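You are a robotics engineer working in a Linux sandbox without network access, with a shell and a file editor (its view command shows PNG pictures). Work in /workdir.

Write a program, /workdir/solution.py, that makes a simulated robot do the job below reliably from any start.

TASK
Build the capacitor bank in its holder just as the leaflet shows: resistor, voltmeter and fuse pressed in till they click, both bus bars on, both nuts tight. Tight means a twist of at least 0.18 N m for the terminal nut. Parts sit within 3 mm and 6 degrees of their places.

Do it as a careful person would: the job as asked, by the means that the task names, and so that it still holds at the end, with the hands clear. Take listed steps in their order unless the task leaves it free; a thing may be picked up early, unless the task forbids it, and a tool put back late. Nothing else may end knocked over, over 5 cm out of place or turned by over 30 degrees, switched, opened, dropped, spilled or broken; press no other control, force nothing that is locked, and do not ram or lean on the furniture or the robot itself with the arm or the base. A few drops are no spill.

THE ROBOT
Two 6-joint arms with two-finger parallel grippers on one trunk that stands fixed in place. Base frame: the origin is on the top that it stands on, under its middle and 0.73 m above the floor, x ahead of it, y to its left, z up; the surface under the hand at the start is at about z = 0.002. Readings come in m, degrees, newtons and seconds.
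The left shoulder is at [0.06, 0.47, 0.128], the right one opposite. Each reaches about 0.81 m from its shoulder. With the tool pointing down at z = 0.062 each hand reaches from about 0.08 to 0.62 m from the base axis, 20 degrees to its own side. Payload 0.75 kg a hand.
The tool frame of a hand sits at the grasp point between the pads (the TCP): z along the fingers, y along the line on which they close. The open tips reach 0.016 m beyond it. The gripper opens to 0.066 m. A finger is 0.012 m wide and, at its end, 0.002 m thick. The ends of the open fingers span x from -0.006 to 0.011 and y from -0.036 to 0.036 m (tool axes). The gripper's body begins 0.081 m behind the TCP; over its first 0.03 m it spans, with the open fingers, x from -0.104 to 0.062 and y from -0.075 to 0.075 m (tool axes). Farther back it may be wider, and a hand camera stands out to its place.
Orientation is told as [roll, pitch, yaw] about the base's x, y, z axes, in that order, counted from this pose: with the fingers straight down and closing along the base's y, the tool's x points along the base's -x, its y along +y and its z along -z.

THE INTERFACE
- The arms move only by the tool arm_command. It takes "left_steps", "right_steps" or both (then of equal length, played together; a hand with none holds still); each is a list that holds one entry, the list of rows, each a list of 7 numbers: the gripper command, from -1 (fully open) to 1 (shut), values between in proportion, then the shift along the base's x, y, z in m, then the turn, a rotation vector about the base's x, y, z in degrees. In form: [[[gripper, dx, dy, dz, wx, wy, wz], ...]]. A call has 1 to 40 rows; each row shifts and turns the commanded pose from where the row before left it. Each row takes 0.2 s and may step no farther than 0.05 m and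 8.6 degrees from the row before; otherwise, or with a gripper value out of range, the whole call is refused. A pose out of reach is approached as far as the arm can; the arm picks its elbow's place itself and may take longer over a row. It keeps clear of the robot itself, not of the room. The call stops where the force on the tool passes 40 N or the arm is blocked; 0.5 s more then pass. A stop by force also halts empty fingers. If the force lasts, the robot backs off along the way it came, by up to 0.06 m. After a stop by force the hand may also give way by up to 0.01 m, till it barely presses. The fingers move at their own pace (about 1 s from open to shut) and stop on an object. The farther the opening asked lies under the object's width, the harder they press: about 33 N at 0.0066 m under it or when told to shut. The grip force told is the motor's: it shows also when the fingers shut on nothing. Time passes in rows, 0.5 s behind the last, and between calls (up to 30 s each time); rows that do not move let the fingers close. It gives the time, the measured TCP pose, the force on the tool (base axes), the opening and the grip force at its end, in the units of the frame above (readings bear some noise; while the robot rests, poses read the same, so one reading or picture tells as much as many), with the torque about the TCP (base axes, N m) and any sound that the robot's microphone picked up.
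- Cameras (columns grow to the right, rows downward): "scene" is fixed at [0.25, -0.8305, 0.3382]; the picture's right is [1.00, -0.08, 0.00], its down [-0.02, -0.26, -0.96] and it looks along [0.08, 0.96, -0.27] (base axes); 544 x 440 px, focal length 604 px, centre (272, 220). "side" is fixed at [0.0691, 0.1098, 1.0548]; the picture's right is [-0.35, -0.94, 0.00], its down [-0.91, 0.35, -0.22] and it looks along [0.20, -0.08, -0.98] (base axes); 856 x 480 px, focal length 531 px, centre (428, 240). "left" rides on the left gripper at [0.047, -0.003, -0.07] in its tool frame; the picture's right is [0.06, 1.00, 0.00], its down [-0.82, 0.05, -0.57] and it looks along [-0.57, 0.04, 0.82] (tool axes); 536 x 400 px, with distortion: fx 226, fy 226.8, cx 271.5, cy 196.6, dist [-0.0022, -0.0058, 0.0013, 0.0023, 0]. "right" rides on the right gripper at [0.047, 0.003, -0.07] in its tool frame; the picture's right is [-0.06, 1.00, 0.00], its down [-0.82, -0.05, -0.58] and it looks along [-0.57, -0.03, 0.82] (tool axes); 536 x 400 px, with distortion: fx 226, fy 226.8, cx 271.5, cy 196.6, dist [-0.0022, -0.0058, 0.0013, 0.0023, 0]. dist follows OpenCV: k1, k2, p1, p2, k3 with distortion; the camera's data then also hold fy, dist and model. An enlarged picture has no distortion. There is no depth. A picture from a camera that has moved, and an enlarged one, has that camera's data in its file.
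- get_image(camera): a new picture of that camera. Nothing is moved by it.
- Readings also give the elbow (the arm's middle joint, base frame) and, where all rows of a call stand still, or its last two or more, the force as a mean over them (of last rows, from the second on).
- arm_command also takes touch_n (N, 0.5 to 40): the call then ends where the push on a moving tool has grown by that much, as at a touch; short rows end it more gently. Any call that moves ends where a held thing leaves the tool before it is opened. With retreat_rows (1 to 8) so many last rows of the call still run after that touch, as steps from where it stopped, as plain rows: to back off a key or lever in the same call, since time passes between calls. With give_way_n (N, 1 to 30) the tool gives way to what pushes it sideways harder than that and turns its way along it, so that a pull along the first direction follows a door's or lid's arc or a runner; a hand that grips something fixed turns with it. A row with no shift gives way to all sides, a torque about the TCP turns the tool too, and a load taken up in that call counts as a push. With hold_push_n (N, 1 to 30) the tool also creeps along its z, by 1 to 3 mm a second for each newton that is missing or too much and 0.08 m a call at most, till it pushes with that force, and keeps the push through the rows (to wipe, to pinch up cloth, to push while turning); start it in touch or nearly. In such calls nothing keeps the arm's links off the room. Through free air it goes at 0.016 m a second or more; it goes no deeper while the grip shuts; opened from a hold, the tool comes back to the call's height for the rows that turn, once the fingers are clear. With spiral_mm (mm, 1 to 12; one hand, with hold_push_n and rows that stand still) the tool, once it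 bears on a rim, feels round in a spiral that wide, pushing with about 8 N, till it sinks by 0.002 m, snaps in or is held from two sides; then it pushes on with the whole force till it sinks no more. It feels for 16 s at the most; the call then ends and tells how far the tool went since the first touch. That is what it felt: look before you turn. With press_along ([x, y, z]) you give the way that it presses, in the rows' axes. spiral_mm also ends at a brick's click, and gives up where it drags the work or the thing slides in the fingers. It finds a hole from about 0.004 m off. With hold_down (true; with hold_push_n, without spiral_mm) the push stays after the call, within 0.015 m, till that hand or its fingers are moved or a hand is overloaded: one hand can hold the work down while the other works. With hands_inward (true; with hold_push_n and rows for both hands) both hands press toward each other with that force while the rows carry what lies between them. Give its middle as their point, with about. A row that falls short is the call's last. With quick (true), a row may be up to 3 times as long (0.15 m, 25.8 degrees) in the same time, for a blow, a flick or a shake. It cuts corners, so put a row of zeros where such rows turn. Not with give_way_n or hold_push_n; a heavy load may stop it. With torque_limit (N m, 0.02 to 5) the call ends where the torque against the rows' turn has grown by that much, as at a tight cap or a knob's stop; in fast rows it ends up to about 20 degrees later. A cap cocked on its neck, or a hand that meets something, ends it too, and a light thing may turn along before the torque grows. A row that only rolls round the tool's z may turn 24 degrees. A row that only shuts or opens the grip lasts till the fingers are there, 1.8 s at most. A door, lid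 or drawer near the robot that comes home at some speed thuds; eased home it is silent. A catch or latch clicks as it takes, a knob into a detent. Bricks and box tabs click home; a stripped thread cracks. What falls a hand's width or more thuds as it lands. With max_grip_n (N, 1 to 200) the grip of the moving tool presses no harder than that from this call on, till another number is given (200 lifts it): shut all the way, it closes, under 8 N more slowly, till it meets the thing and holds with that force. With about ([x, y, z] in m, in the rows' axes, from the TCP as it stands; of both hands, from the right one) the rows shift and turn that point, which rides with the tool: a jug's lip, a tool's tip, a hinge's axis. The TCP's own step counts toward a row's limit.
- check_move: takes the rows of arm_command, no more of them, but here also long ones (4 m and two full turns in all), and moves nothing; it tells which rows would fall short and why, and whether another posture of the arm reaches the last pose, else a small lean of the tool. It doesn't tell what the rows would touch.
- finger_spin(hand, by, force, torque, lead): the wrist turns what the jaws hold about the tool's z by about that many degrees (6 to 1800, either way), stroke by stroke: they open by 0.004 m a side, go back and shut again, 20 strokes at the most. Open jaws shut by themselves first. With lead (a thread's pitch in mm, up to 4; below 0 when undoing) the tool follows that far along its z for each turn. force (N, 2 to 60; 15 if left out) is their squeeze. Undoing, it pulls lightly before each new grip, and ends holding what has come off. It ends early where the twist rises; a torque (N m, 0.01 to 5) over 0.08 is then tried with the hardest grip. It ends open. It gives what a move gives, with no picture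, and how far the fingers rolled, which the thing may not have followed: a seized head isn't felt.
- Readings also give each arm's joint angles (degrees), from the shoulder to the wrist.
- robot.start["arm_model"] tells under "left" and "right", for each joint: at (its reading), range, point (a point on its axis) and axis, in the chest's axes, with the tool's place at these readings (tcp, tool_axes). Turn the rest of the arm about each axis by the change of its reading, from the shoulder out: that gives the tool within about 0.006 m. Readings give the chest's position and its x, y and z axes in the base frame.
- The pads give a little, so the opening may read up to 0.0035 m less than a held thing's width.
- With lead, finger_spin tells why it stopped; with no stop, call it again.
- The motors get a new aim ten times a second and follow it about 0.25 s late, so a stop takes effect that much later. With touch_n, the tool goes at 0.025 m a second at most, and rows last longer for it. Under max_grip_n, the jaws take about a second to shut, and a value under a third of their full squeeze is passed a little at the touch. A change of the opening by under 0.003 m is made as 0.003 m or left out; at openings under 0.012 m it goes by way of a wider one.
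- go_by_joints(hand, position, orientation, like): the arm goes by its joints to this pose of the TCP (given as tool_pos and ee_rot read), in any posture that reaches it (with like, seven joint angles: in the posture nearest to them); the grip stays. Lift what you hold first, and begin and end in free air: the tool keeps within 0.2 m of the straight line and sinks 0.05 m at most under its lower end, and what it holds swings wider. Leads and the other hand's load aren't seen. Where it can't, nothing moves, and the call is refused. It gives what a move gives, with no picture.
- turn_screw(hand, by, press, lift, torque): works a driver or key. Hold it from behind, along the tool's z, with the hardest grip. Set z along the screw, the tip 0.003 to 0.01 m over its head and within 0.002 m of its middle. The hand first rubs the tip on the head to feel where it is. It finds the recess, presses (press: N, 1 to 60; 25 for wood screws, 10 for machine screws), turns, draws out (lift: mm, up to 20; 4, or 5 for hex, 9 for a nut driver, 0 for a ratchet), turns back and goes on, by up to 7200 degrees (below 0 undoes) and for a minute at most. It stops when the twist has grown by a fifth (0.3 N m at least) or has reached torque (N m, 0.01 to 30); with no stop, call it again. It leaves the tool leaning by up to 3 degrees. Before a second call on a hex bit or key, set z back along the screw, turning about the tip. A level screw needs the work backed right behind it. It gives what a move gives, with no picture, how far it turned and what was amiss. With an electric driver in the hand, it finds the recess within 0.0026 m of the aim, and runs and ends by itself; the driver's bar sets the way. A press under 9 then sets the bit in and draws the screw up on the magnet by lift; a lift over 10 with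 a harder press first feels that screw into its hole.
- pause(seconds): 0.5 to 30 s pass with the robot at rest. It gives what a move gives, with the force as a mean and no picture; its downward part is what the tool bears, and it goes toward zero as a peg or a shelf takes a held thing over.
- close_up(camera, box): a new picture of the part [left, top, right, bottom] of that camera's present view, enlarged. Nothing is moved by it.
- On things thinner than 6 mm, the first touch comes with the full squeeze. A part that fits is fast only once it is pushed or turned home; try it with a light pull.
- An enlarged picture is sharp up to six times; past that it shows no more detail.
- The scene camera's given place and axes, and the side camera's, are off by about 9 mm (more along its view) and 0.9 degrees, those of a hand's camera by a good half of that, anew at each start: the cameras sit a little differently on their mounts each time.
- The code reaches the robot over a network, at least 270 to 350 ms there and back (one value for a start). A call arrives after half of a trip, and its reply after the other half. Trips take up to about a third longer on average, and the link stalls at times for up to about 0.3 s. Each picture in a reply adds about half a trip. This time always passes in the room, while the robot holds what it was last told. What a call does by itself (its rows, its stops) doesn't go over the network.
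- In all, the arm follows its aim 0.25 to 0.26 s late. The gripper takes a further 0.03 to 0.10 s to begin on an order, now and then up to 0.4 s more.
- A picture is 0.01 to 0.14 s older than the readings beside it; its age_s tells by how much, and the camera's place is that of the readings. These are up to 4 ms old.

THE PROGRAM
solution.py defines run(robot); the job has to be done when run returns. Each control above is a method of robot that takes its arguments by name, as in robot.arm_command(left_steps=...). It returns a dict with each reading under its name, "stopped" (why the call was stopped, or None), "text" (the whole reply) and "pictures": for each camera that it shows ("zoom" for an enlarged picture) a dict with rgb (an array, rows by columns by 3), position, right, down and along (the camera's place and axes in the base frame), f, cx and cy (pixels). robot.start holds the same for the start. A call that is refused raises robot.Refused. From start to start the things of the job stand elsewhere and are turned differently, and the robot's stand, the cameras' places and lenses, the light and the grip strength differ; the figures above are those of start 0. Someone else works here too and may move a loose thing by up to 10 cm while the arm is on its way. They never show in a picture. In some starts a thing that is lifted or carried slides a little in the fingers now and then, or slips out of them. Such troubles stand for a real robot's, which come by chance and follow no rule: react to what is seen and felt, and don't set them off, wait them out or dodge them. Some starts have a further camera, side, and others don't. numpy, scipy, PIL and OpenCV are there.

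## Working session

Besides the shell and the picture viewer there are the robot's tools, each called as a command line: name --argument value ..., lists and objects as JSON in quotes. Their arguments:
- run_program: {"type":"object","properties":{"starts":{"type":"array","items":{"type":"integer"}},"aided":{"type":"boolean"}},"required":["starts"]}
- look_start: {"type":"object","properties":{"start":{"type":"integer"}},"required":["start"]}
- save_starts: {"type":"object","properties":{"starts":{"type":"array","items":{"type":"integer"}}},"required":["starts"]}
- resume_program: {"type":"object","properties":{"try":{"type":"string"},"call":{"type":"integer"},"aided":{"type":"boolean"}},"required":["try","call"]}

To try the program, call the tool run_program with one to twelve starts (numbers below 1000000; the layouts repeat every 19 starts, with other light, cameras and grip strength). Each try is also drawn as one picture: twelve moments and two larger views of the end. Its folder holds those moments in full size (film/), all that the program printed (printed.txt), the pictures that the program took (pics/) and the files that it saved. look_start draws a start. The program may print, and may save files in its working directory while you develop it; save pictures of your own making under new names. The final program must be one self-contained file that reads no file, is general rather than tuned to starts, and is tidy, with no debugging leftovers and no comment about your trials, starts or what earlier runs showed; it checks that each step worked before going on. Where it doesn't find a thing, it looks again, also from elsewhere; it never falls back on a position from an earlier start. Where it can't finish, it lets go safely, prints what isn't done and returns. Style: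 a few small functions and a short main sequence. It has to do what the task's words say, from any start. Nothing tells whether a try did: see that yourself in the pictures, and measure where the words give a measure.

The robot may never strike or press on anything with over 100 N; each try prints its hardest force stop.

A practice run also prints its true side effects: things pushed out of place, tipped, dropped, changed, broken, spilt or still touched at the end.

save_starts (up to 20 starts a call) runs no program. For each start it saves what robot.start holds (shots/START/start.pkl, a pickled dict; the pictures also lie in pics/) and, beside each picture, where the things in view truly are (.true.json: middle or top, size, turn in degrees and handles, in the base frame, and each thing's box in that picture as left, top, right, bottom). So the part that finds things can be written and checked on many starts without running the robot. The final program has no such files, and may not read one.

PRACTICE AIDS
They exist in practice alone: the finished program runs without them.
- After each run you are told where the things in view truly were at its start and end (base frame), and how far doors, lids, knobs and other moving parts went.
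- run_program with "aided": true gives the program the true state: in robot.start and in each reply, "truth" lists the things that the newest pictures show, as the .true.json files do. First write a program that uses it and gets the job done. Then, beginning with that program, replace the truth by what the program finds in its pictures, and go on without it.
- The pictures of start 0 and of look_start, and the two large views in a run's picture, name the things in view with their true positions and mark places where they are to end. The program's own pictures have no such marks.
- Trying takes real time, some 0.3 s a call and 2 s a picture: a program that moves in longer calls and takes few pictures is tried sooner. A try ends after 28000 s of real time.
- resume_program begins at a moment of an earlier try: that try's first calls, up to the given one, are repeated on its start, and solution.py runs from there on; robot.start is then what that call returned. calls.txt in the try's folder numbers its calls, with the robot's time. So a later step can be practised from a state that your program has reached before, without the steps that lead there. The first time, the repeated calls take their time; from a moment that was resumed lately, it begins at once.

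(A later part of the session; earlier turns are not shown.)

```bash
cd /workdir; cat src/s9_handling.py
```

```text
# ---------------------------------------------------------------- picking up, carrying and setting down

TRAVEL_HEIGHT = 0.105
IN_HAND = np.array([(3 * MM, MM, 3 * MM), (2 * DEG, 4 * DEG, 2 * DEG)])
TIPS = PAD_TIP + lattice((-0.004, -0.01, 0), (0.004, 0.01, 0), 0.02)


class Lost(Trouble):
    """The part is not where it should be."""


def aloft(arm, tool, points):
    """Joint angles over this pose at which all these points of the tool are at the height for travel."""
    for _ in range(2):
        tool = raised(tool, max(TRAVEL_HEIGHT - carry(tool, points)[:, 2].min(), 0))
        joints = arm.reachable(tool)
        tool = tool_at(arm.shoulder, joints)
    return joints


def travel(bench, arm, end, points, without=None):
    """Go up, then over to these joint angles on the first way that keeps these points of the tool clear."""
    def room(way):
        joints = np.vstack([np.linspace(a, b, 12) for a, b in zip(way, way[1:])])
        return clearance(carry(tool_at(arm.shoulder, joints), points), obstacles, most=0.015).min()

    park(bench.arms[arm is bench.arms[0]])
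    start, obstacles = aloft(arm, arm.tool, points), bench.obstacles(without)
    higher = [arm.reachable(raised(tool_at(arm.shoulder, joints), 0.04)) for joints in (start, end)]
    ways = [[start, end], [start, *higher, end]]
    for x, y in ((0.28, 0.15), (0.24, 0.25), (0.3, 0.05)):
        turning = arm.reachable(pose((x, y * np.sign(arm.shoulder[1]), 0.18)) @ DOWN)
        ways.append([start, np.r_[turning[:5], start[5] + turning[0] - start[0]].clip(*arm.limits),
                     np.r_[turning[:5], end[5] + turning[0] - end[0]].clip(*arm.limits), end])
    arm.follow(max(ways, key=room), pace=0.03)


def come_down(arm, target, points, height):
    """Go to this height over the target, ending with a sinking elbow and the shoulder at rest."""
    arm.follow([arm.reachable(raised(target, height + 0.018)), arm.poised(target, points, height + 0.007),
                arm.poised(target, points, height)], rest=1, pace=0.012)
    arm.relax(slice(2))


def close_in(arm, target, points, height, within):
    """Go in short steps to this height over the target, till the points are lined up with it."""
    short = 0
    for _ in range(9):
        beside, over = arm.miss(target, points)
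        if short > 0.01 or -2 * MM < over - height < 1.5 * MM and beside < within:
            break
        short = max(short + arm.trim(raised(target, max(min(over, height), over - 0.004, height - MM)), points), 0)
    beside, over = arm.miss(target, points)
    if beside > 0.005 or over > height + 0.005:
        raise Trouble("something is in the hand's way")


def push(arm, target, points, effort, step):
    """Sink toward the target and past it till it clicks, or the hand has fallen short by the effort (m) in all."""
    clicks, short = arm.clicks, 0
    for _ in range(20):
        short = max(short + arm.trim(raised(target, max(arm.miss(target, points)[1] - step, -0.012)), points), 0)
        if short > effort or arm.clicks > clicks or arm.reply["stopped"]:
            break
    arm.relax()
    return arm.clicks > clicks


def look_at(arm, bench, part):
    """Fit a part anew from where the hand is; returns how far (m) it lies from where it was thought to."""
    kind = part.kind
    T, share = settle(arm.view(carry(part.pose, kind.surround)), kind, part.pose, bench.scene(part) + [arm.fingers()])
    if share < SEEN:
        raise Lost(f"the {kind.name} is not where it was")
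    part.pose, before = T, part.middle
    return norm(part.middle - before)


def grip(move):
    move.part.is_touched = True
    move.arm.set_opening(0)
    if abs(move.arm.opening + 0.001 - move.width) > 0.004:
        raise Lost(f"the fingers missed the {move.part.kind.name}")


def take(bench, move):
    """Look at the part twice on the way down, and grip it."""
    arm, part = move.arm, move.part
    hand = hand_points(arm.open_to(approach_opening(move.width)))
    travel(bench, arm, aloft(arm, part.pose @ move.grasp @ pose((0, 0, -0.07)), hand), hand, part)
    if look_at(arm, bench, part) > 0.008:
        raise Trouble(f"the {part.kind.name} has moved")
    arm.follow([arm.reachable(part.pose @ move.grasp @ pose((0, 0, -0.045)))])
    look_at(arm, bench, part)
    target = part.pose @ move.grasp
    come_down(arm, target, TIPS, 0.007)
    close_in(arm, target, TIPS, 0, 1.3 * MM)
    grip(move)
    part.held = inv(arm.tool) @ part.pose


def is_holding(move):
    return move.part.held is not None and move.arm.opening > move.width - 0.008


def check_hold(move):
    """See how the part lies in the fingers now; it can slide and turn along their faces."""
    arm, part, kind = move.arm, move.part, move.part.kind
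    if not is_holding(move):
        raise Lost(f"the {kind.name} slipped out of the fingers")
    slid = twist(part.held @ move.grasp) * (1, 0, 1, 0, 1, 0)
    held = pose(slid[:3], slid[3:]) @ inv(move.grasp)
    view, spread = arm.view(carry(arm.tool @ held, kind.surround)), np.sqrt(IN_HAND ** 2 @ held[:3, :3] ** 2).ravel()
    faces = arm.tool @ pose(PAD_TIP / 2) @ ON_SIDE
    T, share = locate(view, kind.shape, arm.tool @ held, faces, 0.009, 20, spread, [arm.fingers()])
    if share < 0.45:
        raise Trouble(f"the {kind.name} is not seen in the hand")
    part.held = inv(arm.tool) @ T


def carry_to(bench, move, goal):
    arm, part = move.arm, move.part
    points = np.vstack([hand_points(arm.opening), carry(part.held, part.kind.bounds)])
    travel(bench, arm, aloft(arm, goal @ inv(part.held), points), points, part)


def bring(bench, move):
    """Lift the part and carry it over its goal, with a look at it before and after."""
    move.arm.follow([move.arm.reachable(raised(move.arm.tool, 0.025))], pace=0.01)
    check_hold(move)
    carry_to(bench, move, move.goal)
    check_hold(move)


def let_go(move):
    """Open the fingers, unless they are shut on nothing, and draw back."""
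    arm, part = move.arm, move.part
    if part.held is not None:
        part.pose, part.held = arm.tool @ part.held, None
    if arm.opening > 0.003:
        arm.set_opening(min(move.width + 0.01, FULL_OPENING))
    arm.follow([arm.reachable(arm.tool @ pose((0, 0, -0.045)))], pace=0.012)


def set_down(move, goal):
    arm, part = move.arm, move.part
    target, points = goal @ inv(part.held), carry(part.held, part.kind.bounds)
    come_down(arm, target, points, 0.012)
    close_in(arm, target, points, 0.004, 0.004)
    push(arm, target, points, 0.006, 0.0035)
    let_go(move)


def put_back(bench, move):
    """Lower the part onto the spot that it came from, feeling for the table, since it may have slid far."""
    arm, part = move.arm, move.part
    target, points = part.pose @ inv(part.held), carry(part.held, part.kind.bounds)
    arm.relax()
    if arm.miss(target, points)[0] > 0.025 or arm.miss(target, points)[1] > 0.04:
        carry_to(bench, move, part.pose)
        come_down(arm, target, points, 0.03)
    push(arm, target, points, 0.007, 0.0035)
```

```bash
cd /workdir; cat src/s0_geometry.py src/s1_shapes.py src/s2_fit.py
```

```text
import collections
import contextlib
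import itertools

import cv2
import numpy as np
from scipy.optimize import least_squares
from scipy.spatial import ConvexHull
from scipy.spatial.transform import Rotation

MM = 0.001
DEG = np.pi / 180


# ---------------------------------------------------------------- poses (4 x 4 matrices, or stacks of them)

def pose(shift=(0, 0, 0), turn=(0, 0, 0)):
    """The pose with this shift (m) and this rotation vector (rad)."""
    T = np.eye(4)
    T[:3, :3] = cv2.Rodrigues(np.array(turn, float))[0]
    T[:3, 3] = shift
    return T


def spin(axis, degrees):
    """The turn about the axis "x", "y" or "z"."""
    angle = np.asarray(degrees) * DEG
    i, j = {"x": (1, 2), "y": (2, 0), "z": (0, 1)}[axis]
    T = np.tile(np.eye(4), angle.shape + (1, 1))
    T[..., i, i] = T[..., j, j] = np.cos(angle)
    T[..., j, i], T[..., i, j] = np.sin(angle), -np.sin(angle)
    return T


def flat(x, y, z, yaw):
    return pose((x, y, z)) @ spin("z", yaw)


def raised(T, height):
    return pose((0, 0, height)) @ T


def inv(T):
    out = np.array(T)
    out[..., :3, :3] = T[..., :3, :3].swapaxes(-1, -2)
    out[..., :3, 3:] = -out[..., :3, :3] @ T[..., :3, 3:]
    return out


def carry(T, points):
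    points = np.asarray(points)
    return points @ T[..., :3, :3].swapaxes(-1, -2) + (T[..., :3, 3] if points.ndim == 1 else T[..., None, :3, 3])


def twist(T):
    """Shift and rotation vector of a pose, as six numbers."""
    return np.concatenate([T[..., :3, 3], Rotation.from_matrix(T[..., :3, :3]).as_rotvec()], -1)


def heading(direction):
    return np.arctan2(direction[..., 1], direction[..., 0]) / DEG


def wrapped(degrees):
    return (degrees + 180) % 360 - 180


def norm(v):
    return np.linalg.norm(v, axis=-1)


def lattice(low, high, spacing):
    axes = [np.linspace(a, b, int(np.ceil((b - a) / spacing)) + 1) for a, b in zip(low, high)]
    return np.array(list(itertools.product(*axes)))


# ---------------------------------------------------------------- shapes: painted convex solids

PAINTS = {
    "plate": (200, 200, 198), "rim": (235, 235, 233), "wall": (140, 140, 138), "black": (50, 50, 54),
    "red": (200, 55, 52), "brass": (205, 165, 60), "blue": (35, 60, 165), "green": (60, 160, 90),
    "yellow": (205, 180, 45), "orange": (205, 100, 45), "copper": (200, 125, 65), "white": (220, 220, 222),
    "lid": (65, 65, 68), "key": (165, 170, 180), "glass": (85, 80, 75), "hole": (50, 35, 20),
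    "boss": (205, 165, 60), "finger": (45, 43, 42), "any": (175, 185, 180),
}
SHEENS = {"brass": (255, 255, 250), "boss": (255, 255, 250), "copper": (120, 50, 25), "blue": (130, 160, 210)}


def box(x, y, z, bevel=0):
    """Corners of a box with these ranges and bevelled edges."""
    corners = np.array(list(itertools.product(x, y, z)), float)
    inward = np.sign(corners.mean(0) - corners) * bevel
    return np.vstack([corners + inward * (1 - keep) for keep in np.eye(3)])


def lathe(profile, at=(0, 0), angles=np.arange(0, 360, 10)):
    """Corners of an upright round solid with this profile of (radius, height)."""
    return np.array([(at[0] + r * np.cos(a), at[1] + r * np.sin(a), z) for r, z in profile for a in angles * DEG])


def disc(radius, z, at=(0, 0)):
    return lathe([(radius, z - 0.05), (radius, z)], at)


class Shape:
    """Solids, given as (paint, corners in mm), with points along their edges. "any" only hides things."""

    def __init__(self, solids, spacing=1.5):
        self.solids, edges = [], []
        for paint, corners in solids:
            corners = np.unique(corners.round(6), axis=0) * MM
            hull = ConvexHull(corners)
            normals = hull.equations[:, :3]
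            self.solids.append((paint, corners[hull.vertices], np.unique(hull.equations.round(7), axis=0)))
            for i, k in itertools.product(range(len(normals)), range(3)):
                j = hull.neighbors[i, k]
                if paint != "any" and i < j and normals[i] @ normals[j] < 0.9999:
                    a, b = corners[np.delete(hull.simplices[i], k)]
                    count = int(norm(b - a) / (spacing * MM) + 0.7)
                    for t in (np.arange(count) + 0.5) / max(count, 1):
                        edges.append(np.r_[a + t * (b - a), (b - a) / norm(b - a), normals[i], normals[j],
                                           len(self.solids) - 1])
        self.edges = np.array(edges).reshape(-1, 13)
        self.corners = np.vstack([corners for _, corners, _ in self.solids])
        self.blocks = [((c.max(0) + c.min(0)) / 2, np.ptp(c, axis=0) / 2, len(c) > 30) for _, c, _ in self.solids
                       if np.ptp(c[:, 2]) > 1.5 * MM]


def socket(x, length, width):
    """The four walls of a socket in the holder's front row."""
    ranges = [((x - length, x + length), sorted((FRONT_ROW + s * width, FRONT_ROW + s * (width - 3.2))))
              for s in (-1, 1)]
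    ranges += [(sorted((x + s * length, x + s * (length - 3.2))), (FRONT_ROW - width, FRONT_ROW + width))
               for s in (-1, 1)]
    return [("black", box(xs, ys, (0, 6.7))) for xs, ys in ranges]


def holder_shape():
    solids = [("plate", box((-155, 155), (-82, 38.1), (-5, 0), 1))] + socket(-85, 28.6, 11.1) + socket(0, 27.6, 16.6)
    solids += [("black", lathe([(12.8, 0), (12.8, 11.8)], (85, FRONT_ROW))), ("any", disc(11, 11.9, (85, FRONT_ROW)))]
    for x in RINGS:
        solids += [("wall", lathe([(24.7, 0), (24.7, 14)], (x, 0))), ("rim", disc(24.7, 14.05, (x, 0))),
                   ("wall", disc(21.6, 14.1, (x, 0))), ("any", box((x - 6, x + 6), (-25, -20), (0, 14.2)))]
    for paint, at in POSTS.items():
        solids += [(paint, lathe([(10.5, 0), (8.8, 63.3)], at)),
                   ("brass", lathe([(3.2, 63.3), (3.2, 73.5), (2.2, 75)], at))]
    return Shape(solids, 2)


def can_shape():
    solids = [("blue", lathe([(18.65, 0), (20, 1.5), (20, 60)])), ("lid", disc(18, 60.15)),
              ("key", box((-3.7, 3.7), (-26, -19), (0, 14.6))), ("any", box((-7.5, 7.5), (-20.3, -18), (14.6, 58)))]
    for paint, at in (("white", (0, -10)), ("red", (0, 10))):
        solids += [(paint, lathe([(7.05, 60), (7.05, 61.25)], at)), ("any", lathe([(5, 60), (5, 63), (2.6, 70.5)], at))]
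    return Shape(solids)


def bar_shape(paint):
    solids = [(paint, box((-119, 119), (-7.5, 7.5), (0, 3))), (paint, box((-41, -13), (-6, 6), (3, 27), 1))]
    for x in range(-108, 109, 54):
        solids += [("copper", disc(6.5, 3.1, (x, 0))), ("any", disc(4, 3.2, (x, 0)))]
    return Shape(solids)


def finger_shape(opening, halo=0):
    """Both fingers in the tool's frame; with a halo (mm) they only hide what is behind them."""
    solids = []
    for side in (-1, 1):
        tip = box((-1.6 - halo, 8.2 + halo), (-halo / 2, 1.9 + halo), (16.7 + halo,) * 2)
        root = box((-19.3 - halo, 18.6 + halo), (4.8 - halo / 2, 23.7 + halo), (-34.3, -34.3))
        for paint, corners in (("any" if halo else "finger", np.vstack([tip, root])),
                               ("any", np.vstack([root, box((-32, 32), (9, 32), (-62, -45))]))):
            solids.append((paint, (corners + (0, opening / 2, 0)) * (1, side, 1)))
    return Shape(solids)


FRONT_ROW, RINGS, POSTS = -58, (-81, -27, 27, 81), {"black": (-135, -10), "red": (135, 10)}
PLATE_TOP = 0.01
LETTERING = ((-18.5, -11.5), (-9, -3), (1.2, 12.2), (14.6, 18.3))
HOLDER = holder_shape()
SHAPES = {
    "resistor": Shape([("green", box((-25, 25), (-7.6, 7.6), (0, 22), 1.15))]
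                      + [("any", box(word, (-2.2, 2.2), (22, 22.05))) for word in LETTERING], 1),
    "voltmeter": Shape([("yellow", box((-24, 24), (-13.05, 13.05), (0, 24.15), 1.2)),
                        ("glass", box((-18.5, 18.5), (-2.7, 9.65), (24, 24.6)))], 1),
    "fuse": Shape([("orange", lathe([(9, 12.5), (9, 30.5), (7.5, 32)])),
                   ("brass", lathe([(7.5, 0), (8.7, 1.2), (8.7, 12.5)]))], 1),
    "can": can_shape(),
    "black bar": bar_shape("black"),
    "red bar": bar_shape("red"),
    "nut": Shape([("brass", lathe([(12.9, 5), (13.85, 6.2), (13.85, 16.6), (12.9, 18)])), ("hole", disc(3.2, 18.05)),
                  ("boss", lathe([(8.1, 0), (8.7, 0.6), (8.7, 5)])), ("hole", disc(3.2, 0))], 1),
}


# ---------------------------------------------------------------- fitting shapes to pictures

def features(rgb):
    """Two hue components and a weak brightness: shading and colour casts change them little."""
    r, g, b = np.moveaxis(np.asarray(rgb, np.float32), -1, 0)
    total = r + g + b + 24
    return np.stack([(r - g) / total, ((r + g) / 2 - b) / total, 0.2 * np.log(total)], -1)


def sample(image, pixels):
    grid = np.asarray(pixels, np.float32).reshape(len(pixels), -1, 2)
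    return cv2.remap(image, grid, None, cv2.INTER_LINEAR, borderMode=cv2.BORDER_REPLICATE)


def doubled(x, y):
    """A direction as its double angle, so that opposite ones count the same."""
    return np.stack([x * x - y * y, 2 * x * y], -1)


def sharp_edges(rgb):
    """The direction across each sharp edge, whatever its colours; soft shadows give next to nothing."""
    fine, coarse = (cv2.GaussianBlur(rgb.astype(np.float32), (0, 0), sigma) for sigma in (1, 5))
    (fine_y, fine_x), (coarse_y, coarse_x) = (np.gradient(a, axis=(0, 1)) for a in (fine, coarse))
    steep, slow = (fine_x ** 2 + fine_y ** 2).sum(-1), (coarse_x ** 2 + coarse_y ** 2).sum(-1)
    return doubled(fine_x, fine_y).sum(2) * ((1 - 1.8 * slow / (steep + 1)).clip(0) / (steep + 25))[..., None]


class View:
    """An undistorted picture and the pose of its camera."""

    def __init__(self, picture, camera):
        self.rgb, self.camera = picture["rgb"], camera
        self.f, self.centre = picture["f"], np.array([picture["cx"], picture["cy"]])
        self.size = np.array(self.rgb.shape[1::-1])
        self.features = features(cv2.GaussianBlur(self.rgb.astype(np.float32), (0, 0), 0.8))
        self.edges = sharp_edges(self.rgb)

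    def project(self, points):
        local = carry(inv(self.camera), points)
        return self.f * local[..., :2] / np.maximum(local[..., 2:], 1e-3) + self.centre - PIXEL

    def rays(self, pixels):
        pixels = np.atleast_2d(pixels)
        return np.c_[(pixels + PIXEL - self.centre) / self.f, np.ones(len(pixels))] @ self.camera[:3, :3].T

    def on_level(self, pixels, z):
        rays = self.rays(pixels)
        return self.camera[:3, 3] + rays * (z - self.camera[2, 3]) / np.minimum(rays[:, 2:], -1e-3)

    def inside(self, pixels, margin=2):
        return np.all((pixels >= margin) & (pixels < self.size - margin - 1), axis=-1)

    def scale(self, point):
        """Pixels to the metre at this point."""
        return self.f / max(carry(inv(self.camera), point)[2], 0.08)

    def cast(self, pixels, scene):
        """Paint, depth and index in the scene of what each pixel should show ("" and -1: the ground)."""
        paints = np.full(len(pixels), "", "U8")
        depths, owners = np.full(len(pixels), np.inf), np.full(len(pixels), -1)
        rays = self.rays(pixels)
        for owner, (shape, T) in enumerate(scene):
            eye, local = carry(inv(T), self.camera[:3, 3]), rays @ T[:3, :3]
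            to_camera = inv(self.camera) @ T
            for paint, corners, planes in shape.solids:
                seen = carry(to_camera, corners)
                near = np.arange(len(pixels))
                if seen[:, 2].min() > 1e-3:
                    outline = self.f * seen[:, :2] / seen[:, 2:] + self.centre
                    near = np.flatnonzero(np.all((pixels > outline.min(0) - 2) & (pixels < outline.max(0) + 2), 1))
                if len(near):
                    slope = local[near] @ planes[:, :3].T
                    t = -(planes[:, :3] @ eye + planes[:, 3]) / np.where(slope == 0, 1e-12, slope)
                    enter, leave = np.where(slope < 0, t, 0).max(1), np.where(slope < 0, np.inf, t).min(1)
                    hit = (enter < leave) & (enter < depths[near])
                    paints[near[hit]], depths[near[hit]], owners[near[hit]] = paint, enter[hit], owner
        return paints, depths, owners


PIXEL, GENERIC = 0.5, 0.3
PAINT_FEATURES = {paint: features(rgb) for paint, rgb in PAINTS.items()}
PAINT_LOOKS = {paint: features([rgb, SHEENS.get(paint, rgb)]) for paint, rgb in PAINTS.items()}


def edge_normals(view, T, points, tangents):
    pixels = view.project(carry(T, points))
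    along = view.project(carry(T, points + 1e-4 * tangents)) - pixels
    return pixels, along[:, ::-1] * (1, -1) / np.maximum(norm(along), 1e-9)[:, None]


def outline(view, shape, T, others, most=700):
    """The shape's edge points that part two paints in this view: points, tangents, inner and outer paint."""
    sight = shape.edges[:, :3] - carry(inv(T), view.camera[:3, 3])
    edges = shape.edges[(sight * shape.edges[:, 6:9]).sum(1) * (sight * shape.edges[:, 9:12]).sum(1) < 0]
    edges = edges[view.inside(view.project(carry(T, edges[:, :3])), 4)]
    edges = edges[::len(edges) // (2 * most) + 1]
    points, tangents = edges[:, :3], edges[:, 3:6]
    pixels, normals = edge_normals(view, T, points, tangents)
    outward = view.project(carry(T, points + 1e-4 * (edges[:, 6:9] + edges[:, 9:12]))) - pixels
    sign = np.sign((outward * normals).sum(1))[:, None]
    probes = np.vstack([pixels + step * sign * normals for step in (-2.5, -0.4, 0.4, 2.5)])
    paints, depths, _ = (a.reshape(4, -1) for a in view.cast(probes, [(shape, T)] + others))
    own = np.array([shape.solids[int(i)][0] for i in edges[:, 12]], "U8")
    depth = carry(inv(view.camera) @ T, points)[:, 2]
    keep = ((paints[0] == own) & (paints[1] == own) & (paints[2] != own) & (paints[2] == paints[3])
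            & (paints[2] != "any") & (depths[1] > depth - 0.006) & (depths[2] > depth - 0.001))
    return points[keep], (tangents * sign)[keep], own[keep], paints[2][keep]


def find_edges(view, T, edges, reach):
    """Where the expected step of colour lies across each edge point: offset (px), strength, pixels, normals."""
    points, tangents, inner, outer = edges
    pixels, normals = edge_normals(view, T, points, tangents)
    steps = np.arange(-int(reach) - 2, int(reach) + 3)
    probes = pixels[:, None] + steps[:, None] * normals[:, None]
    profile = sample(view.features, probes)
    change = profile[:, :-2] - profile[:, 2:]
    behind = np.array([PAINT_FEATURES.get(paint, seen) for paint, seen in zip(outer, profile[:, -1])])
    looks = np.array([PAINT_LOOKS[paint] for paint in inner])
    wanted = looks - behind[:, None]
    wanted[np.isin(inner, ("black", "finger")) & (outer == ""), :, 2] = -0.15
    scores = np.einsum("nsk,nlk->lns", change, wanted / np.maximum(norm(wanted), 0.05)[..., None] ** 2)
    score = np.maximum(scores[0], scores[1] * np.exp(-(norm(profile[:, :-2] - looks[:, 1:]) / 0.15) ** 2))
    sharp = (sample(view.edges, probes[:, 1:-1]) * doubled(*normals.T)[:, None]).sum(-1)
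    score = np.maximum(score, GENERIC * sharp)
    peaks = (score[:, 1:-1] >= score[:, :-2]) & (score[:, 1:-1] >= score[:, 2:])
    ranked = np.where(peaks, np.minimum(score[:, 1:-1], 0.5), 0) * np.exp(-0.7 * (steps[2:-2] / reach) ** 2)
    best, rows = ranked.argmax(1) + 1, np.arange(len(points))
    a, b, c = (score[rows, best + k] for k in (-1, 0, 1))
    offset = steps[best + 1] + np.clip(0.5 * (a - c) / np.minimum(a - 2 * b + c, -1e-6), -0.5, 0.5)
    return offset, np.clip((b - 0.06) / 0.12, 0, 1) * (ranked.max(1) > 0), pixels, normals


def seek(view, shape, T, plane, reach, degrees, others):
    """T slid and turned within this plane (its x and y) to where its outline lies best along sharp edges."""
    points, tangents, _, _ = outline(view, shape, T, others, 100)
    if not len(points):
        return T
    step = max(1.2 * MM, reach / 8)
    lever = norm(carry(inv(plane) @ T, points)[:, :2]).max()
    turns = spin("z", np.linspace(-degrees, degrees, min(2 * int(degrees * DEG * lever / step) + 3, 61)))
    shifts = np.array([pose(shift) for shift in lattice((-reach, -reach, 0), (reach, reach, 0), step)])
    guesses = (plane @ shifts[:, None] @ turns @ inv(plane) @ T).reshape(-1, 4, 4)
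    edges = cv2.GaussianBlur(view.edges, (0, 0), max(0.55 * step * view.scale(T[:3, 3]), 1))
    wanted = doubled(*edge_normals(view, T, points, tangents)[1].T)
    return guesses[(sample(edges, view.project(carry(guesses, points))) * wanted).sum((1, 2)).argmax()]


def locate(view, shape, T, plane, reach, degrees, spread, others):
    """The better of the fits from T itself and from the best place around it: its pose and found share."""
    near = fit([view], shape, T, spread, 0.004, others)[:2]
    if near[1] > 0.9:
        return near
    far = fit([view], shape, seek(view, shape, T, plane, reach, degrees, others), spread, 0.003, others)[:2]
    return far if far[1] > near[1] + 0.03 else near


def fit(views, shape, T, spread, reach, others=(), prior=None):
    """Move a shape onto its edges in the views, searching up to reach (m) away.

    spread: how far (3 x m, 3 x rad, in its own axes) it may lie from the prior pose.
    Returns the pose, the share of its outline that was found, and the information matrix.
    """
    prior, stiffness = T if prior is None else prior, np.diag(1 / np.square(spread))
    scales = [view.scale(T[:3, 3]) for view in views]
    for stage, shrink in enumerate((1, 0.7, 0.45, 0.25, 0.12, 0, 0)):
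        if stage in (0, 2, 5):
            outlines = [outline(view, shape, T, list(others)) for view in views]
        found = []
        for view, edges, scale in zip(views, outlines, scales):
            if len(edges[0]):
                span = np.clip(reach * scale * shrink, 3, 60)
                offset, strength, pixels, normals = find_edges(view, T, edges, span)
                found.append((view, edges[0], pixels + offset[:, None] * normals, normals, strength, span))
        if not found:
            return T, 0.0, np.zeros((6, 6))
        for _ in range(3):
            error = twist(inv(prior) @ T)
            information, pull, share = np.zeros((6, 6)), -stiffness @ error, []
            for view, points, targets, normals, strength, span in found:
                miss = ((targets - view.project(carry(T, points))) * normals).sum(1)
                weight = strength / (1 + (miss / (0.3 * span)) ** 2) ** 2 / (span * 0.7) ** 2
                slopes = edge_slopes(view, T, points, normals)
                information += slopes.T @ (weight[:, None] * slopes)
                pull += slopes.T @ (weight * miss)
                share.append(strength * (np.abs(miss) < 1.5))
            step = np.linalg.solve(information + stiffness, pull)
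            T = T @ pose(step[:3], step[3:])
    return T, float(np.concatenate(share).mean()), information


def edge_slopes(view, T, points, normals):
    """How each edge point moves across its edge (px) with a small motion of the shape in its own axes."""
    to_camera = inv(view.camera) @ T
    local = carry(to_camera, points)
    across = np.c_[normals, -(normals * local[:, :2]).sum(1) / local[:, 2]] * (view.f / local[:, 2:])
    across = across @ to_camera[:3, :3]
    return np.c_[across, np.cross(points, across)]
```

```bash
cd /workdir; cat src/s3_kinematics.py src/s4_arm.py src/s5_calibration.py
```

```text
# ---------------------------------------------------------------- the arms' joints (degrees)

LINKS = [("z", (0, 0, 0)), ("y", (0, 0, 0)), ("y", (0.06, 0, 0.3)), ("z", (0, 0, 0.3)), ("y", (0, 0, 0)),
         ("z", (0, 0, 0.1997))]
LINK_POSES = [pose(shift) for _, shift in LINKS]
WAIST_RANGES = {"left": (-75, 100), "right": (-100, 75)}
OTHER_RANGES = [(-95, 66), (31, 146), (-110, 110), (8, 122), (-165, 165)]


def link_frames(shoulder, joints):
    frames = [pose(shoulder)]
    for k, (axis, _) in enumerate(LINKS):
        frames.append(frames[-1] @ LINK_POSES[k] @ spin(axis, joints[..., k]))
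    return frames[1:]


def tool_at(shoulder, joints):
    return link_frames(shoulder, joints)[-1]


def joints_for(shoulder, tool):
    """The joint angles, elbow up, that put the tool there; out of reach the elbow comes out straight."""
    wrist = tool[..., :3, 3] - LINKS[5][1][2] * tool[..., :3, 2] - shoulder
    (offset, _, rise), fore = LINKS[2][1], LINKS[3][1][2]
    upper, crook = np.hypot(offset, rise), np.arctan2(offset, rise)
    bend = np.arccos(np.clip((norm(wrist) ** 2 - upper ** 2 - fore ** 2) / (2 * upper * fore), -1, 1))
    lean = np.arctan2(norm(wrist[..., :2]), wrist[..., 2]) - np.arctan2(np.sin(bend), upper / fore + np.cos(bend))
    waist, lift, elbow = heading(wrist), (lean - crook) / DEG, (bend + crook) / DEG
    R = spin("y", -lift - elbow) @ spin("z", -waist) @ tool
    return np.stack([waist, lift, elbow, heading(R[..., 2]), np.arccos(np.clip(R[..., 2, 2], -1, 1)) / DEG,
                     heading(R[..., 2, :] * (-1, 1, 1, 1))], -1)


def lag_range(joints):
    """How far the aim of each joint lies from its reading: the sag, less and plus the friction."""
    lift, fore = joints[1] * DEG, (joints[1] + joints[2]) * DEG
    hand = tool_at(np.zeros(3), np.r_[0, joints[1:]])[0, 2]
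    sag = -np.array([0, 0.83 * np.sin(lift + 0.2) + 0.66 * np.sin(fore) + 0.26 * hand,
                     0.45 * np.sin(fore) + 0.18 * hand, 0, 0, 0])
    friction = np.array([0.1, 0.1 + 0.45 * abs(sag[1]), 0.27, 0.12, 0.16, 0.1])
    return sag - friction, sag + friction


# ---------------------------------------------------------------- an arm with its gripper and camera

DOWN = np.diag([-1.0, 1, -1, 1])
FULL_OPENING = 0.066


class Trouble(Exception):
    """A step that could not be done."""


def camera_pose(picture):
    axes = Rotation.from_matrix(np.array([picture["right"], picture["down"], picture["along"]]).T)
    return pose(picture["position"], axes.as_rotvec())


class Arm:
    """Poses and joint angles are the true ones, as far as the calibration (offsets, mount) knows them."""

    def __init__(self, robot, name):
        self.robot, self.name = robot, name
        self.shoulder = carry(pose(robot.start["chest position"]), robot.start["arm_model"][name]["point"][1])
        self.lens = robot.start["pictures"][name]
        self.offsets, self.grip, self.clicks = np.zeros(6), -1.0, 0
        self.take(robot.start)
        self.mount = inv(self.tool) @ camera_pose(self.lens)

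    def take(self, reply, aim=None):
        """Note the readings of a reply. Without a known aim, the joints are taken to rest at their sag."""
        turn = Rotation.from_euler("xyz", reply[self.name + "_ee_rot"], degrees=True).as_rotvec()
        self.read = joints_for(self.shoulder, pose(reply[self.name + "_tool_pos"], turn) @ DOWN)
        self.opening, self.reply = reply[self.name + "_grip_width"], reply
        self.aim = self.read + np.mean(lag_range(self.read), 0) if aim is None else aim
        self.clicks += reply["text"].count("snap") - reply["text"].count("pop")

    @property
    def limits(self):
        return np.array([WAIST_RANGES[self.name]] + OTHER_RANGES).T + self.offsets

    def margins(self, joints):
        return np.minimum(joints - self.limits[0], self.limits[1] - joints)

    @property
    def joints(self):
        return self.read + self.offsets

    @property
    def tool(self):
        return tool_at(self.shoulder, self.joints)

    def call(self, control, **arguments):
        try:
            return getattr(self.robot, control)(**arguments)
        except self.robot.Refused as refusal:
            raise Trouble(f"the robot refused a call ({refusal})")

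    def command(self, aims, rest, **options):
        """Lead the joints' aim through these angles, then stand still for some rows."""
        poses = tool_at(self.shoulder, np.vstack([self.aim] + list(aims) + [aims[-1]] * rest))
        shifts, turns = np.diff(poses[:, :3, 3], axis=0), twist(poses[1:] @ inv(poses[:-1]))[:, 3:] / DEG
        pieces = np.maximum(norm(shifts) / 0.048, norm(turns) / np.where(norm(shifts) < 1e-7, 23, 8.4)).astype(int) + 1
        rows = [[self.grip, *step] for step in np.repeat(np.c_[shifts, turns] / pieces[:, None], pieces, 0).tolist()]
        for first in range(0, len(rows), 40):
            reply = self.call("arm_command", **{self.name + "_steps": [rows[first:first + 40]]}, **options)
            if reply["stopped"] or "out of reach" in reply["text"]:
                return self.take(reply)
        self.take(reply, aims[-1])

    def follow(self, path, rest=2, pace=0.04):
        """Move through these joint angles in free air, leading each joint by its sag and friction."""
        here, lag, aims = self.joints, self.aim - self.read, []
        for goal in np.clip(path, *self.limits):
            steps = np.linspace(here, goal, 9)
            poses = tool_at(self.shoulder, steps)
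            moves = twist(inv(poses[:-1]) @ poses[1:])
            rows = int(8 * max(norm(moves[:, :3]).max() / pace, norm(moves[:, 3:]).max() / (7 * DEG))) + 1
            for joints in np.linspace(here, goal, rows + 1)[1:]:
                lag = np.clip(lag + (goal - here) / rows, *lag_range(joints))
                aims.append(joints - self.offsets + lag)
            here = goal
        self.command(aims, rest)
        self.aim = self.read + np.clip(self.aim - self.read, *lag_range(self.read))
        if self.reply["stopped"]:
            raise Trouble(f"the {self.name} hand was stopped on its way")

    def correction(self, joints, target, points):
        """The change of elbow and wrist that brings these points of the tool to where the target pose has them.

        Waist and shoulder stay, since they start with a jerk.
        """
        def miss(angles):
            tool = tool_at(self.shoulder, angles)
            gaps = (carry(tool, points) - carry(target, points)) * (1, 1, 0.5) / np.sqrt(len(points))
            return np.r_[gaps.ravel() / MM, 0.3 * twist(inv(target) @ tool)[3:] / DEG]

        error = miss(joints)
        slopes = np.array([(miss(joints + 0.1 * step) - error) / 0.1 for step in np.eye(6)[2:]]).T
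        return np.r_[0, 0, np.linalg.lstsq(slopes, -error, rcond=None)[0]]

    def poised(self, target, points, height):
        """The joint angles this high over the target from which elbow and wrist alone can reach it."""
        joints = self.reachable(target)
        for _ in range(2):
            joints = joints + self.correction(joints, raised(target, height), points)
        return joints

    def relax(self, joints=slice(None)):
        """Take the load off these joints, so that they rest in the middle of their friction."""
        aim = self.aim.copy()
        aim[joints] = (self.read + np.mean(lag_range(self.read), 0))[joints]
        self.command([aim], 0)

    def trim(self, target, points):
        """A short step toward the target; returns by how much the points stayed higher than meant."""
        step = 0.85 * self.correction(self.joints, target, points)
        meant = carry(tool_at(self.shoulder, self.joints + step), points)[:, 2].mean()
        self.command(np.linspace(self.aim, self.aim + step, int(abs(step).max() / 0.8) + 2)[1:], 1)
        return carry(self.tool, points)[:, 2].mean() - meant

    def miss(self, target, points):
        """How far these points of the tool lie beside (at most) and over (in the mean) their places."""
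        gaps = carry(self.tool, points) - carry(target, points)
        return norm(gaps[:, :2]).max(), gaps[:, 2].mean()

    def roll(self, angle, pace, rest=1, **options):
        """Turn the last joint alone, by this many degrees a row."""
        step = np.eye(6)[5] * (angle - self.joints[5])
        self.command(np.linspace(self.aim, self.aim + step, int(abs(step[5]) / pace) + 2)[1:], rest, **options)

    def open_to(self, opening):
        """Choose the opening for the next moves."""
        self.grip = float(np.clip(1 - 2 * opening / FULL_OPENING, -1, 1))
        return opening

    def set_opening(self, opening):
        self.open_to(opening)
        self.command([self.aim], 1)

    def view(self, points=None):
        """A picture, enlarged around these points of the room if any are given."""
        size = np.array(self.lens["rgb"].shape[1::-1])
        middle, scale = size / 2, 1.0
        if points is not None:
            local = carry(inv(self.tool @ self.mount), points)
            pixels = self.lens["f"] * local[:, :2] / np.maximum(local[:, 2:], 0.02) + (self.lens["cx"], self.lens["cy"])
            low, high = np.clip([pixels.min(0), pixels.max(0)], 0, size)
            scale = np.clip(((high - low + 16) / size).max(), 0.2, 1)
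            middle = np.clip((low + high) / 2, scale * size / 2, size - scale * size / 2)
        corners = np.r_[middle - scale * size / 2, middle + scale * size / 2].round().astype(int)
        reply = self.call("close_up", camera=self.name, box=corners.tolist())
        return View(reply["pictures"]["zoom"], self.tool @ self.mount)

    def fingers(self):
        return finger_shape(self.opening / MM, 1.5), self.tool

    def reachable(self, tool):
        """Joint angles for this pose, leaning the tool about its grasp point as far as the reach demands."""
        outward = tool[:3, 3] - self.shoulder
        axis = np.cross(tool[:3, 2], outward)
        for lean in np.arange(0, 60, 0.5):
            turn = pose(turn=axis / norm(axis) * lean * DEG)
            joints = joints_for(self.shoulder, pose(tool[:3, 3]) @ turn @ pose(-tool[:3, 3]) @ tool)
            if joints[2] >= self.limits[0, 2] and joints[4] <= self.limits[1, 4]:
                break
        return joints.clip(*self.limits)


# ---------------------------------------------------------------- finding the holder and calibrating the arms on it

def aimed(arm, point, distance, outward=0, sideways=0, roll=0):
    """The joint angles from which the hand's camera sees the point, with the tool leaning and rolled so."""
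    bearing = flat(*point, heading(point - arm.shoulder))
    return arm.reachable(bearing @ spin("y", -outward) @ spin("x", sideways) @ spin("z", roll) @ DOWN
                         @ pose((-0.02, 0, -distance)))


PARKING = np.array([0.26, 0, 0.17])


def is_parked(arm):
    return norm(arm.tool[:3, 3] - arm.shoulder - PARKING) < 0.05


def park(arm):
    """Take the hand up and out of the other one's way."""
    if not is_parked(arm):
        arm.follow([arm.reachable(raised(arm.tool, max(0.2 - arm.tool[2, 3], 0))),
                    arm.reachable(pose(arm.shoulder + PARKING) @ DOWN)], 0)


def from_above(view, height, step):
    """The view laid out on a level: its features, which cells it sees, and the cells' places."""
    xs, ys = np.arange(-0.06, 0.66, step), np.arange(-0.62, 0.62, step)
    places = np.stack(np.broadcast_arrays(xs[:, None], ys[None], height), -1)
    pixels = view.project(places)
    return sample(view.features, pixels), view.inside(pixels).astype(np.float32), places


def find_holder(view, others):
    """The holder's pose and found share, from where the pattern of its plate and sockets matches best."""
    def contrast(light, seen):
        fine, coarse = (cv2.GaussianBlur(light * seen, (0, 0), s) / (cv2.GaussianBlur(seen, (0, 0), s) + 1e-3)
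                        for s in (1.5, 7))
        return np.tanh((fine - coarse) / 0.06) * seen

    colours, seen, places = from_above(view, PLATE_TOP, 2 * MM)
    picture, guesses = contrast(colours[..., 2], seen), []
    cells = np.stack(np.meshgrid(*[np.arange(-180, 181, 2)] * 2, 0, indexing="ij"), -1)[:, :, 0]
    for yaw in range(-130, -49, 4):
        x, y, _ = np.moveaxis(carry(spin("z", -yaw), cells), -1, 0)
        pattern = np.where((abs(x) < 155) & (y > -82) & (y < 38), 0.12, 0).astype(np.float32)
        pattern[np.hypot(x - 85, y - FRONT_ROW) < 13] = -0.12
        for middle, length, width in ((-85, 29, 11.5), (0, 28, 17)):
            pattern[abs(np.maximum(abs(x - middle) - length, abs(y - FRONT_ROW) - width) + 2.5) < 2.5] = -0.12
        pattern = contrast(pattern, np.ones_like(pattern))
        match = cv2.filter2D(picture, -1, pattern / np.sum(pattern ** 2), borderType=cv2.BORDER_CONSTANT)
        guesses.append((match.max(), *places.reshape(-1, 3)[match.argmax()], yaw))
    return max((fit_holder(view, flat(*guess[1:]), others) for guess in sorted(guesses)[-4:]), key=lambda f: f[1])


def fit_holder(view, guess, others):
    spread = [0.03] * 3 + [0.1] * 3
    return fit([view], HOLDER, fit([view], HOLDER, guess, spread, 0.015, others)[0], spread, 0.005, others)


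def sighting(view, T, information):
    """A fitted pose as the camera saw it, and the matrix that scales its errors to their spread."""
    spread = np.linalg.inv(information + 0.01 * np.eye(6)) + np.diag(np.repeat([0.2 * MM, 0.12 * DEG], 3) ** 2)
    return inv(view.camera) @ T, np.linalg.cholesky(np.linalg.inv(spread)).T


def adjust(arms, told, holder, sightings):
    """Set the arms' joint offsets and camera mounts to what explains the sightings; returns the holder's pose."""
    spread = np.r_[np.tile([1.2, 0.8, 0.8, 2.5, 1.2, 3] + [4 * MM] * 3 + [0.4 * DEG] * 3, 2), 0.05, 0.05, 10]

    def apply(x):
        for arm, mount, own in zip(arms, told, (x * spread)[:24].reshape(2, 12)):
            arm.offsets, arm.mount = own[:6], pose(own[6:9], own[9:]) @ mount
        dx, dy, turn = (x * spread)[24:]
        return flat(holder[0, 3] + dx, holder[1, 3] + dy, PLATE_TOP, heading(holder[:, 0]) + turn)

    def errors(x):
        place, misses = apply(x), []
        for arm, read, seen, scale in sightings:
            chain = np.eye(4) if read is None else inv(place) @ tool_at(arm.shoulder, read + arm.offsets)
            misses.append(scale @ twist(chain @ arm.mount @ seen))
        return np.concatenate(misses + [x])

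    return apply(least_squares(errors, np.zeros(27), loss="soft_l1", f_scale=2, max_nfev=30).x)


def calibrate(arms):
    """Show the holder to each hand's camera from many sides; returns the holder's pose."""
    told, sightings, holder = [arm.mount for arm in arms], [], None
    looks = [(30, 0.24, 10, 0, 60), (30, 0.18, 10, 0, 140), (80, 0.17, 0, 0, 90), (70, 0.17, 15, 25, 30),
             (-30, 0.18, 35, 0, -20), (60, 0.16, 10, -25, -80), (50, 0.15, 5, 0, -140), (110, 0.15, 0, 0, -60),
             (60, 0.26, 40, 0, 0)]
    for arm in arms:
        views, side = [], np.sign(arm.shoulder[1])
        for y, x in itertools.product((0.03, 0.15), (0.35, 0.25, 0.45)):
            if holder is None:
                arm.follow([aimed(arm, np.array([x, side * y, 0]), 0.28, 10, 0, side * 55)])
                found, share, _ = find_holder(arm.view(), [arm.fingers()])
                holder = found if share > 0.5 else None
        if holder is None:
            raise Trouble("the holder was not found")
        for along, distance, outward, sideways, roll in looks:
            point = carry(holder, (-side * along * MM, -0.025, 0))
            arm.follow([aimed(arm, point, distance, outward, side * sideways, side * roll)])
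            views.append(view := arm.view())
            found, share, information = fit_holder(view, holder, [arm.fingers()])
            if share < 0.6:
                found, share, information = find_holder(view, [arm.fingers()])
            if share >= 0.6:
                sightings.append((arm, arm.read, *sighting(view, found, information)))
                holder = adjust(arms, told, holder, sightings)
        if sum(seen[0] is arm for seen in sightings) < 5:
            raise Trouble("the holder could not be seen well enough")
        for view in views:
            view.camera = arm.mount
        found, share, information = fit(views, finger_shape(arm.opening / MM), np.eye(4),
                                        [2 * MM] * 3 + [0.2 * DEG] * 3, 0.005)
        if share > 0.6:
            sightings.append((arm, None, *sighting(views[0], found, information)))
            holder = adjust(arms, told, holder, sightings)
        park(arm)
    return holder
```

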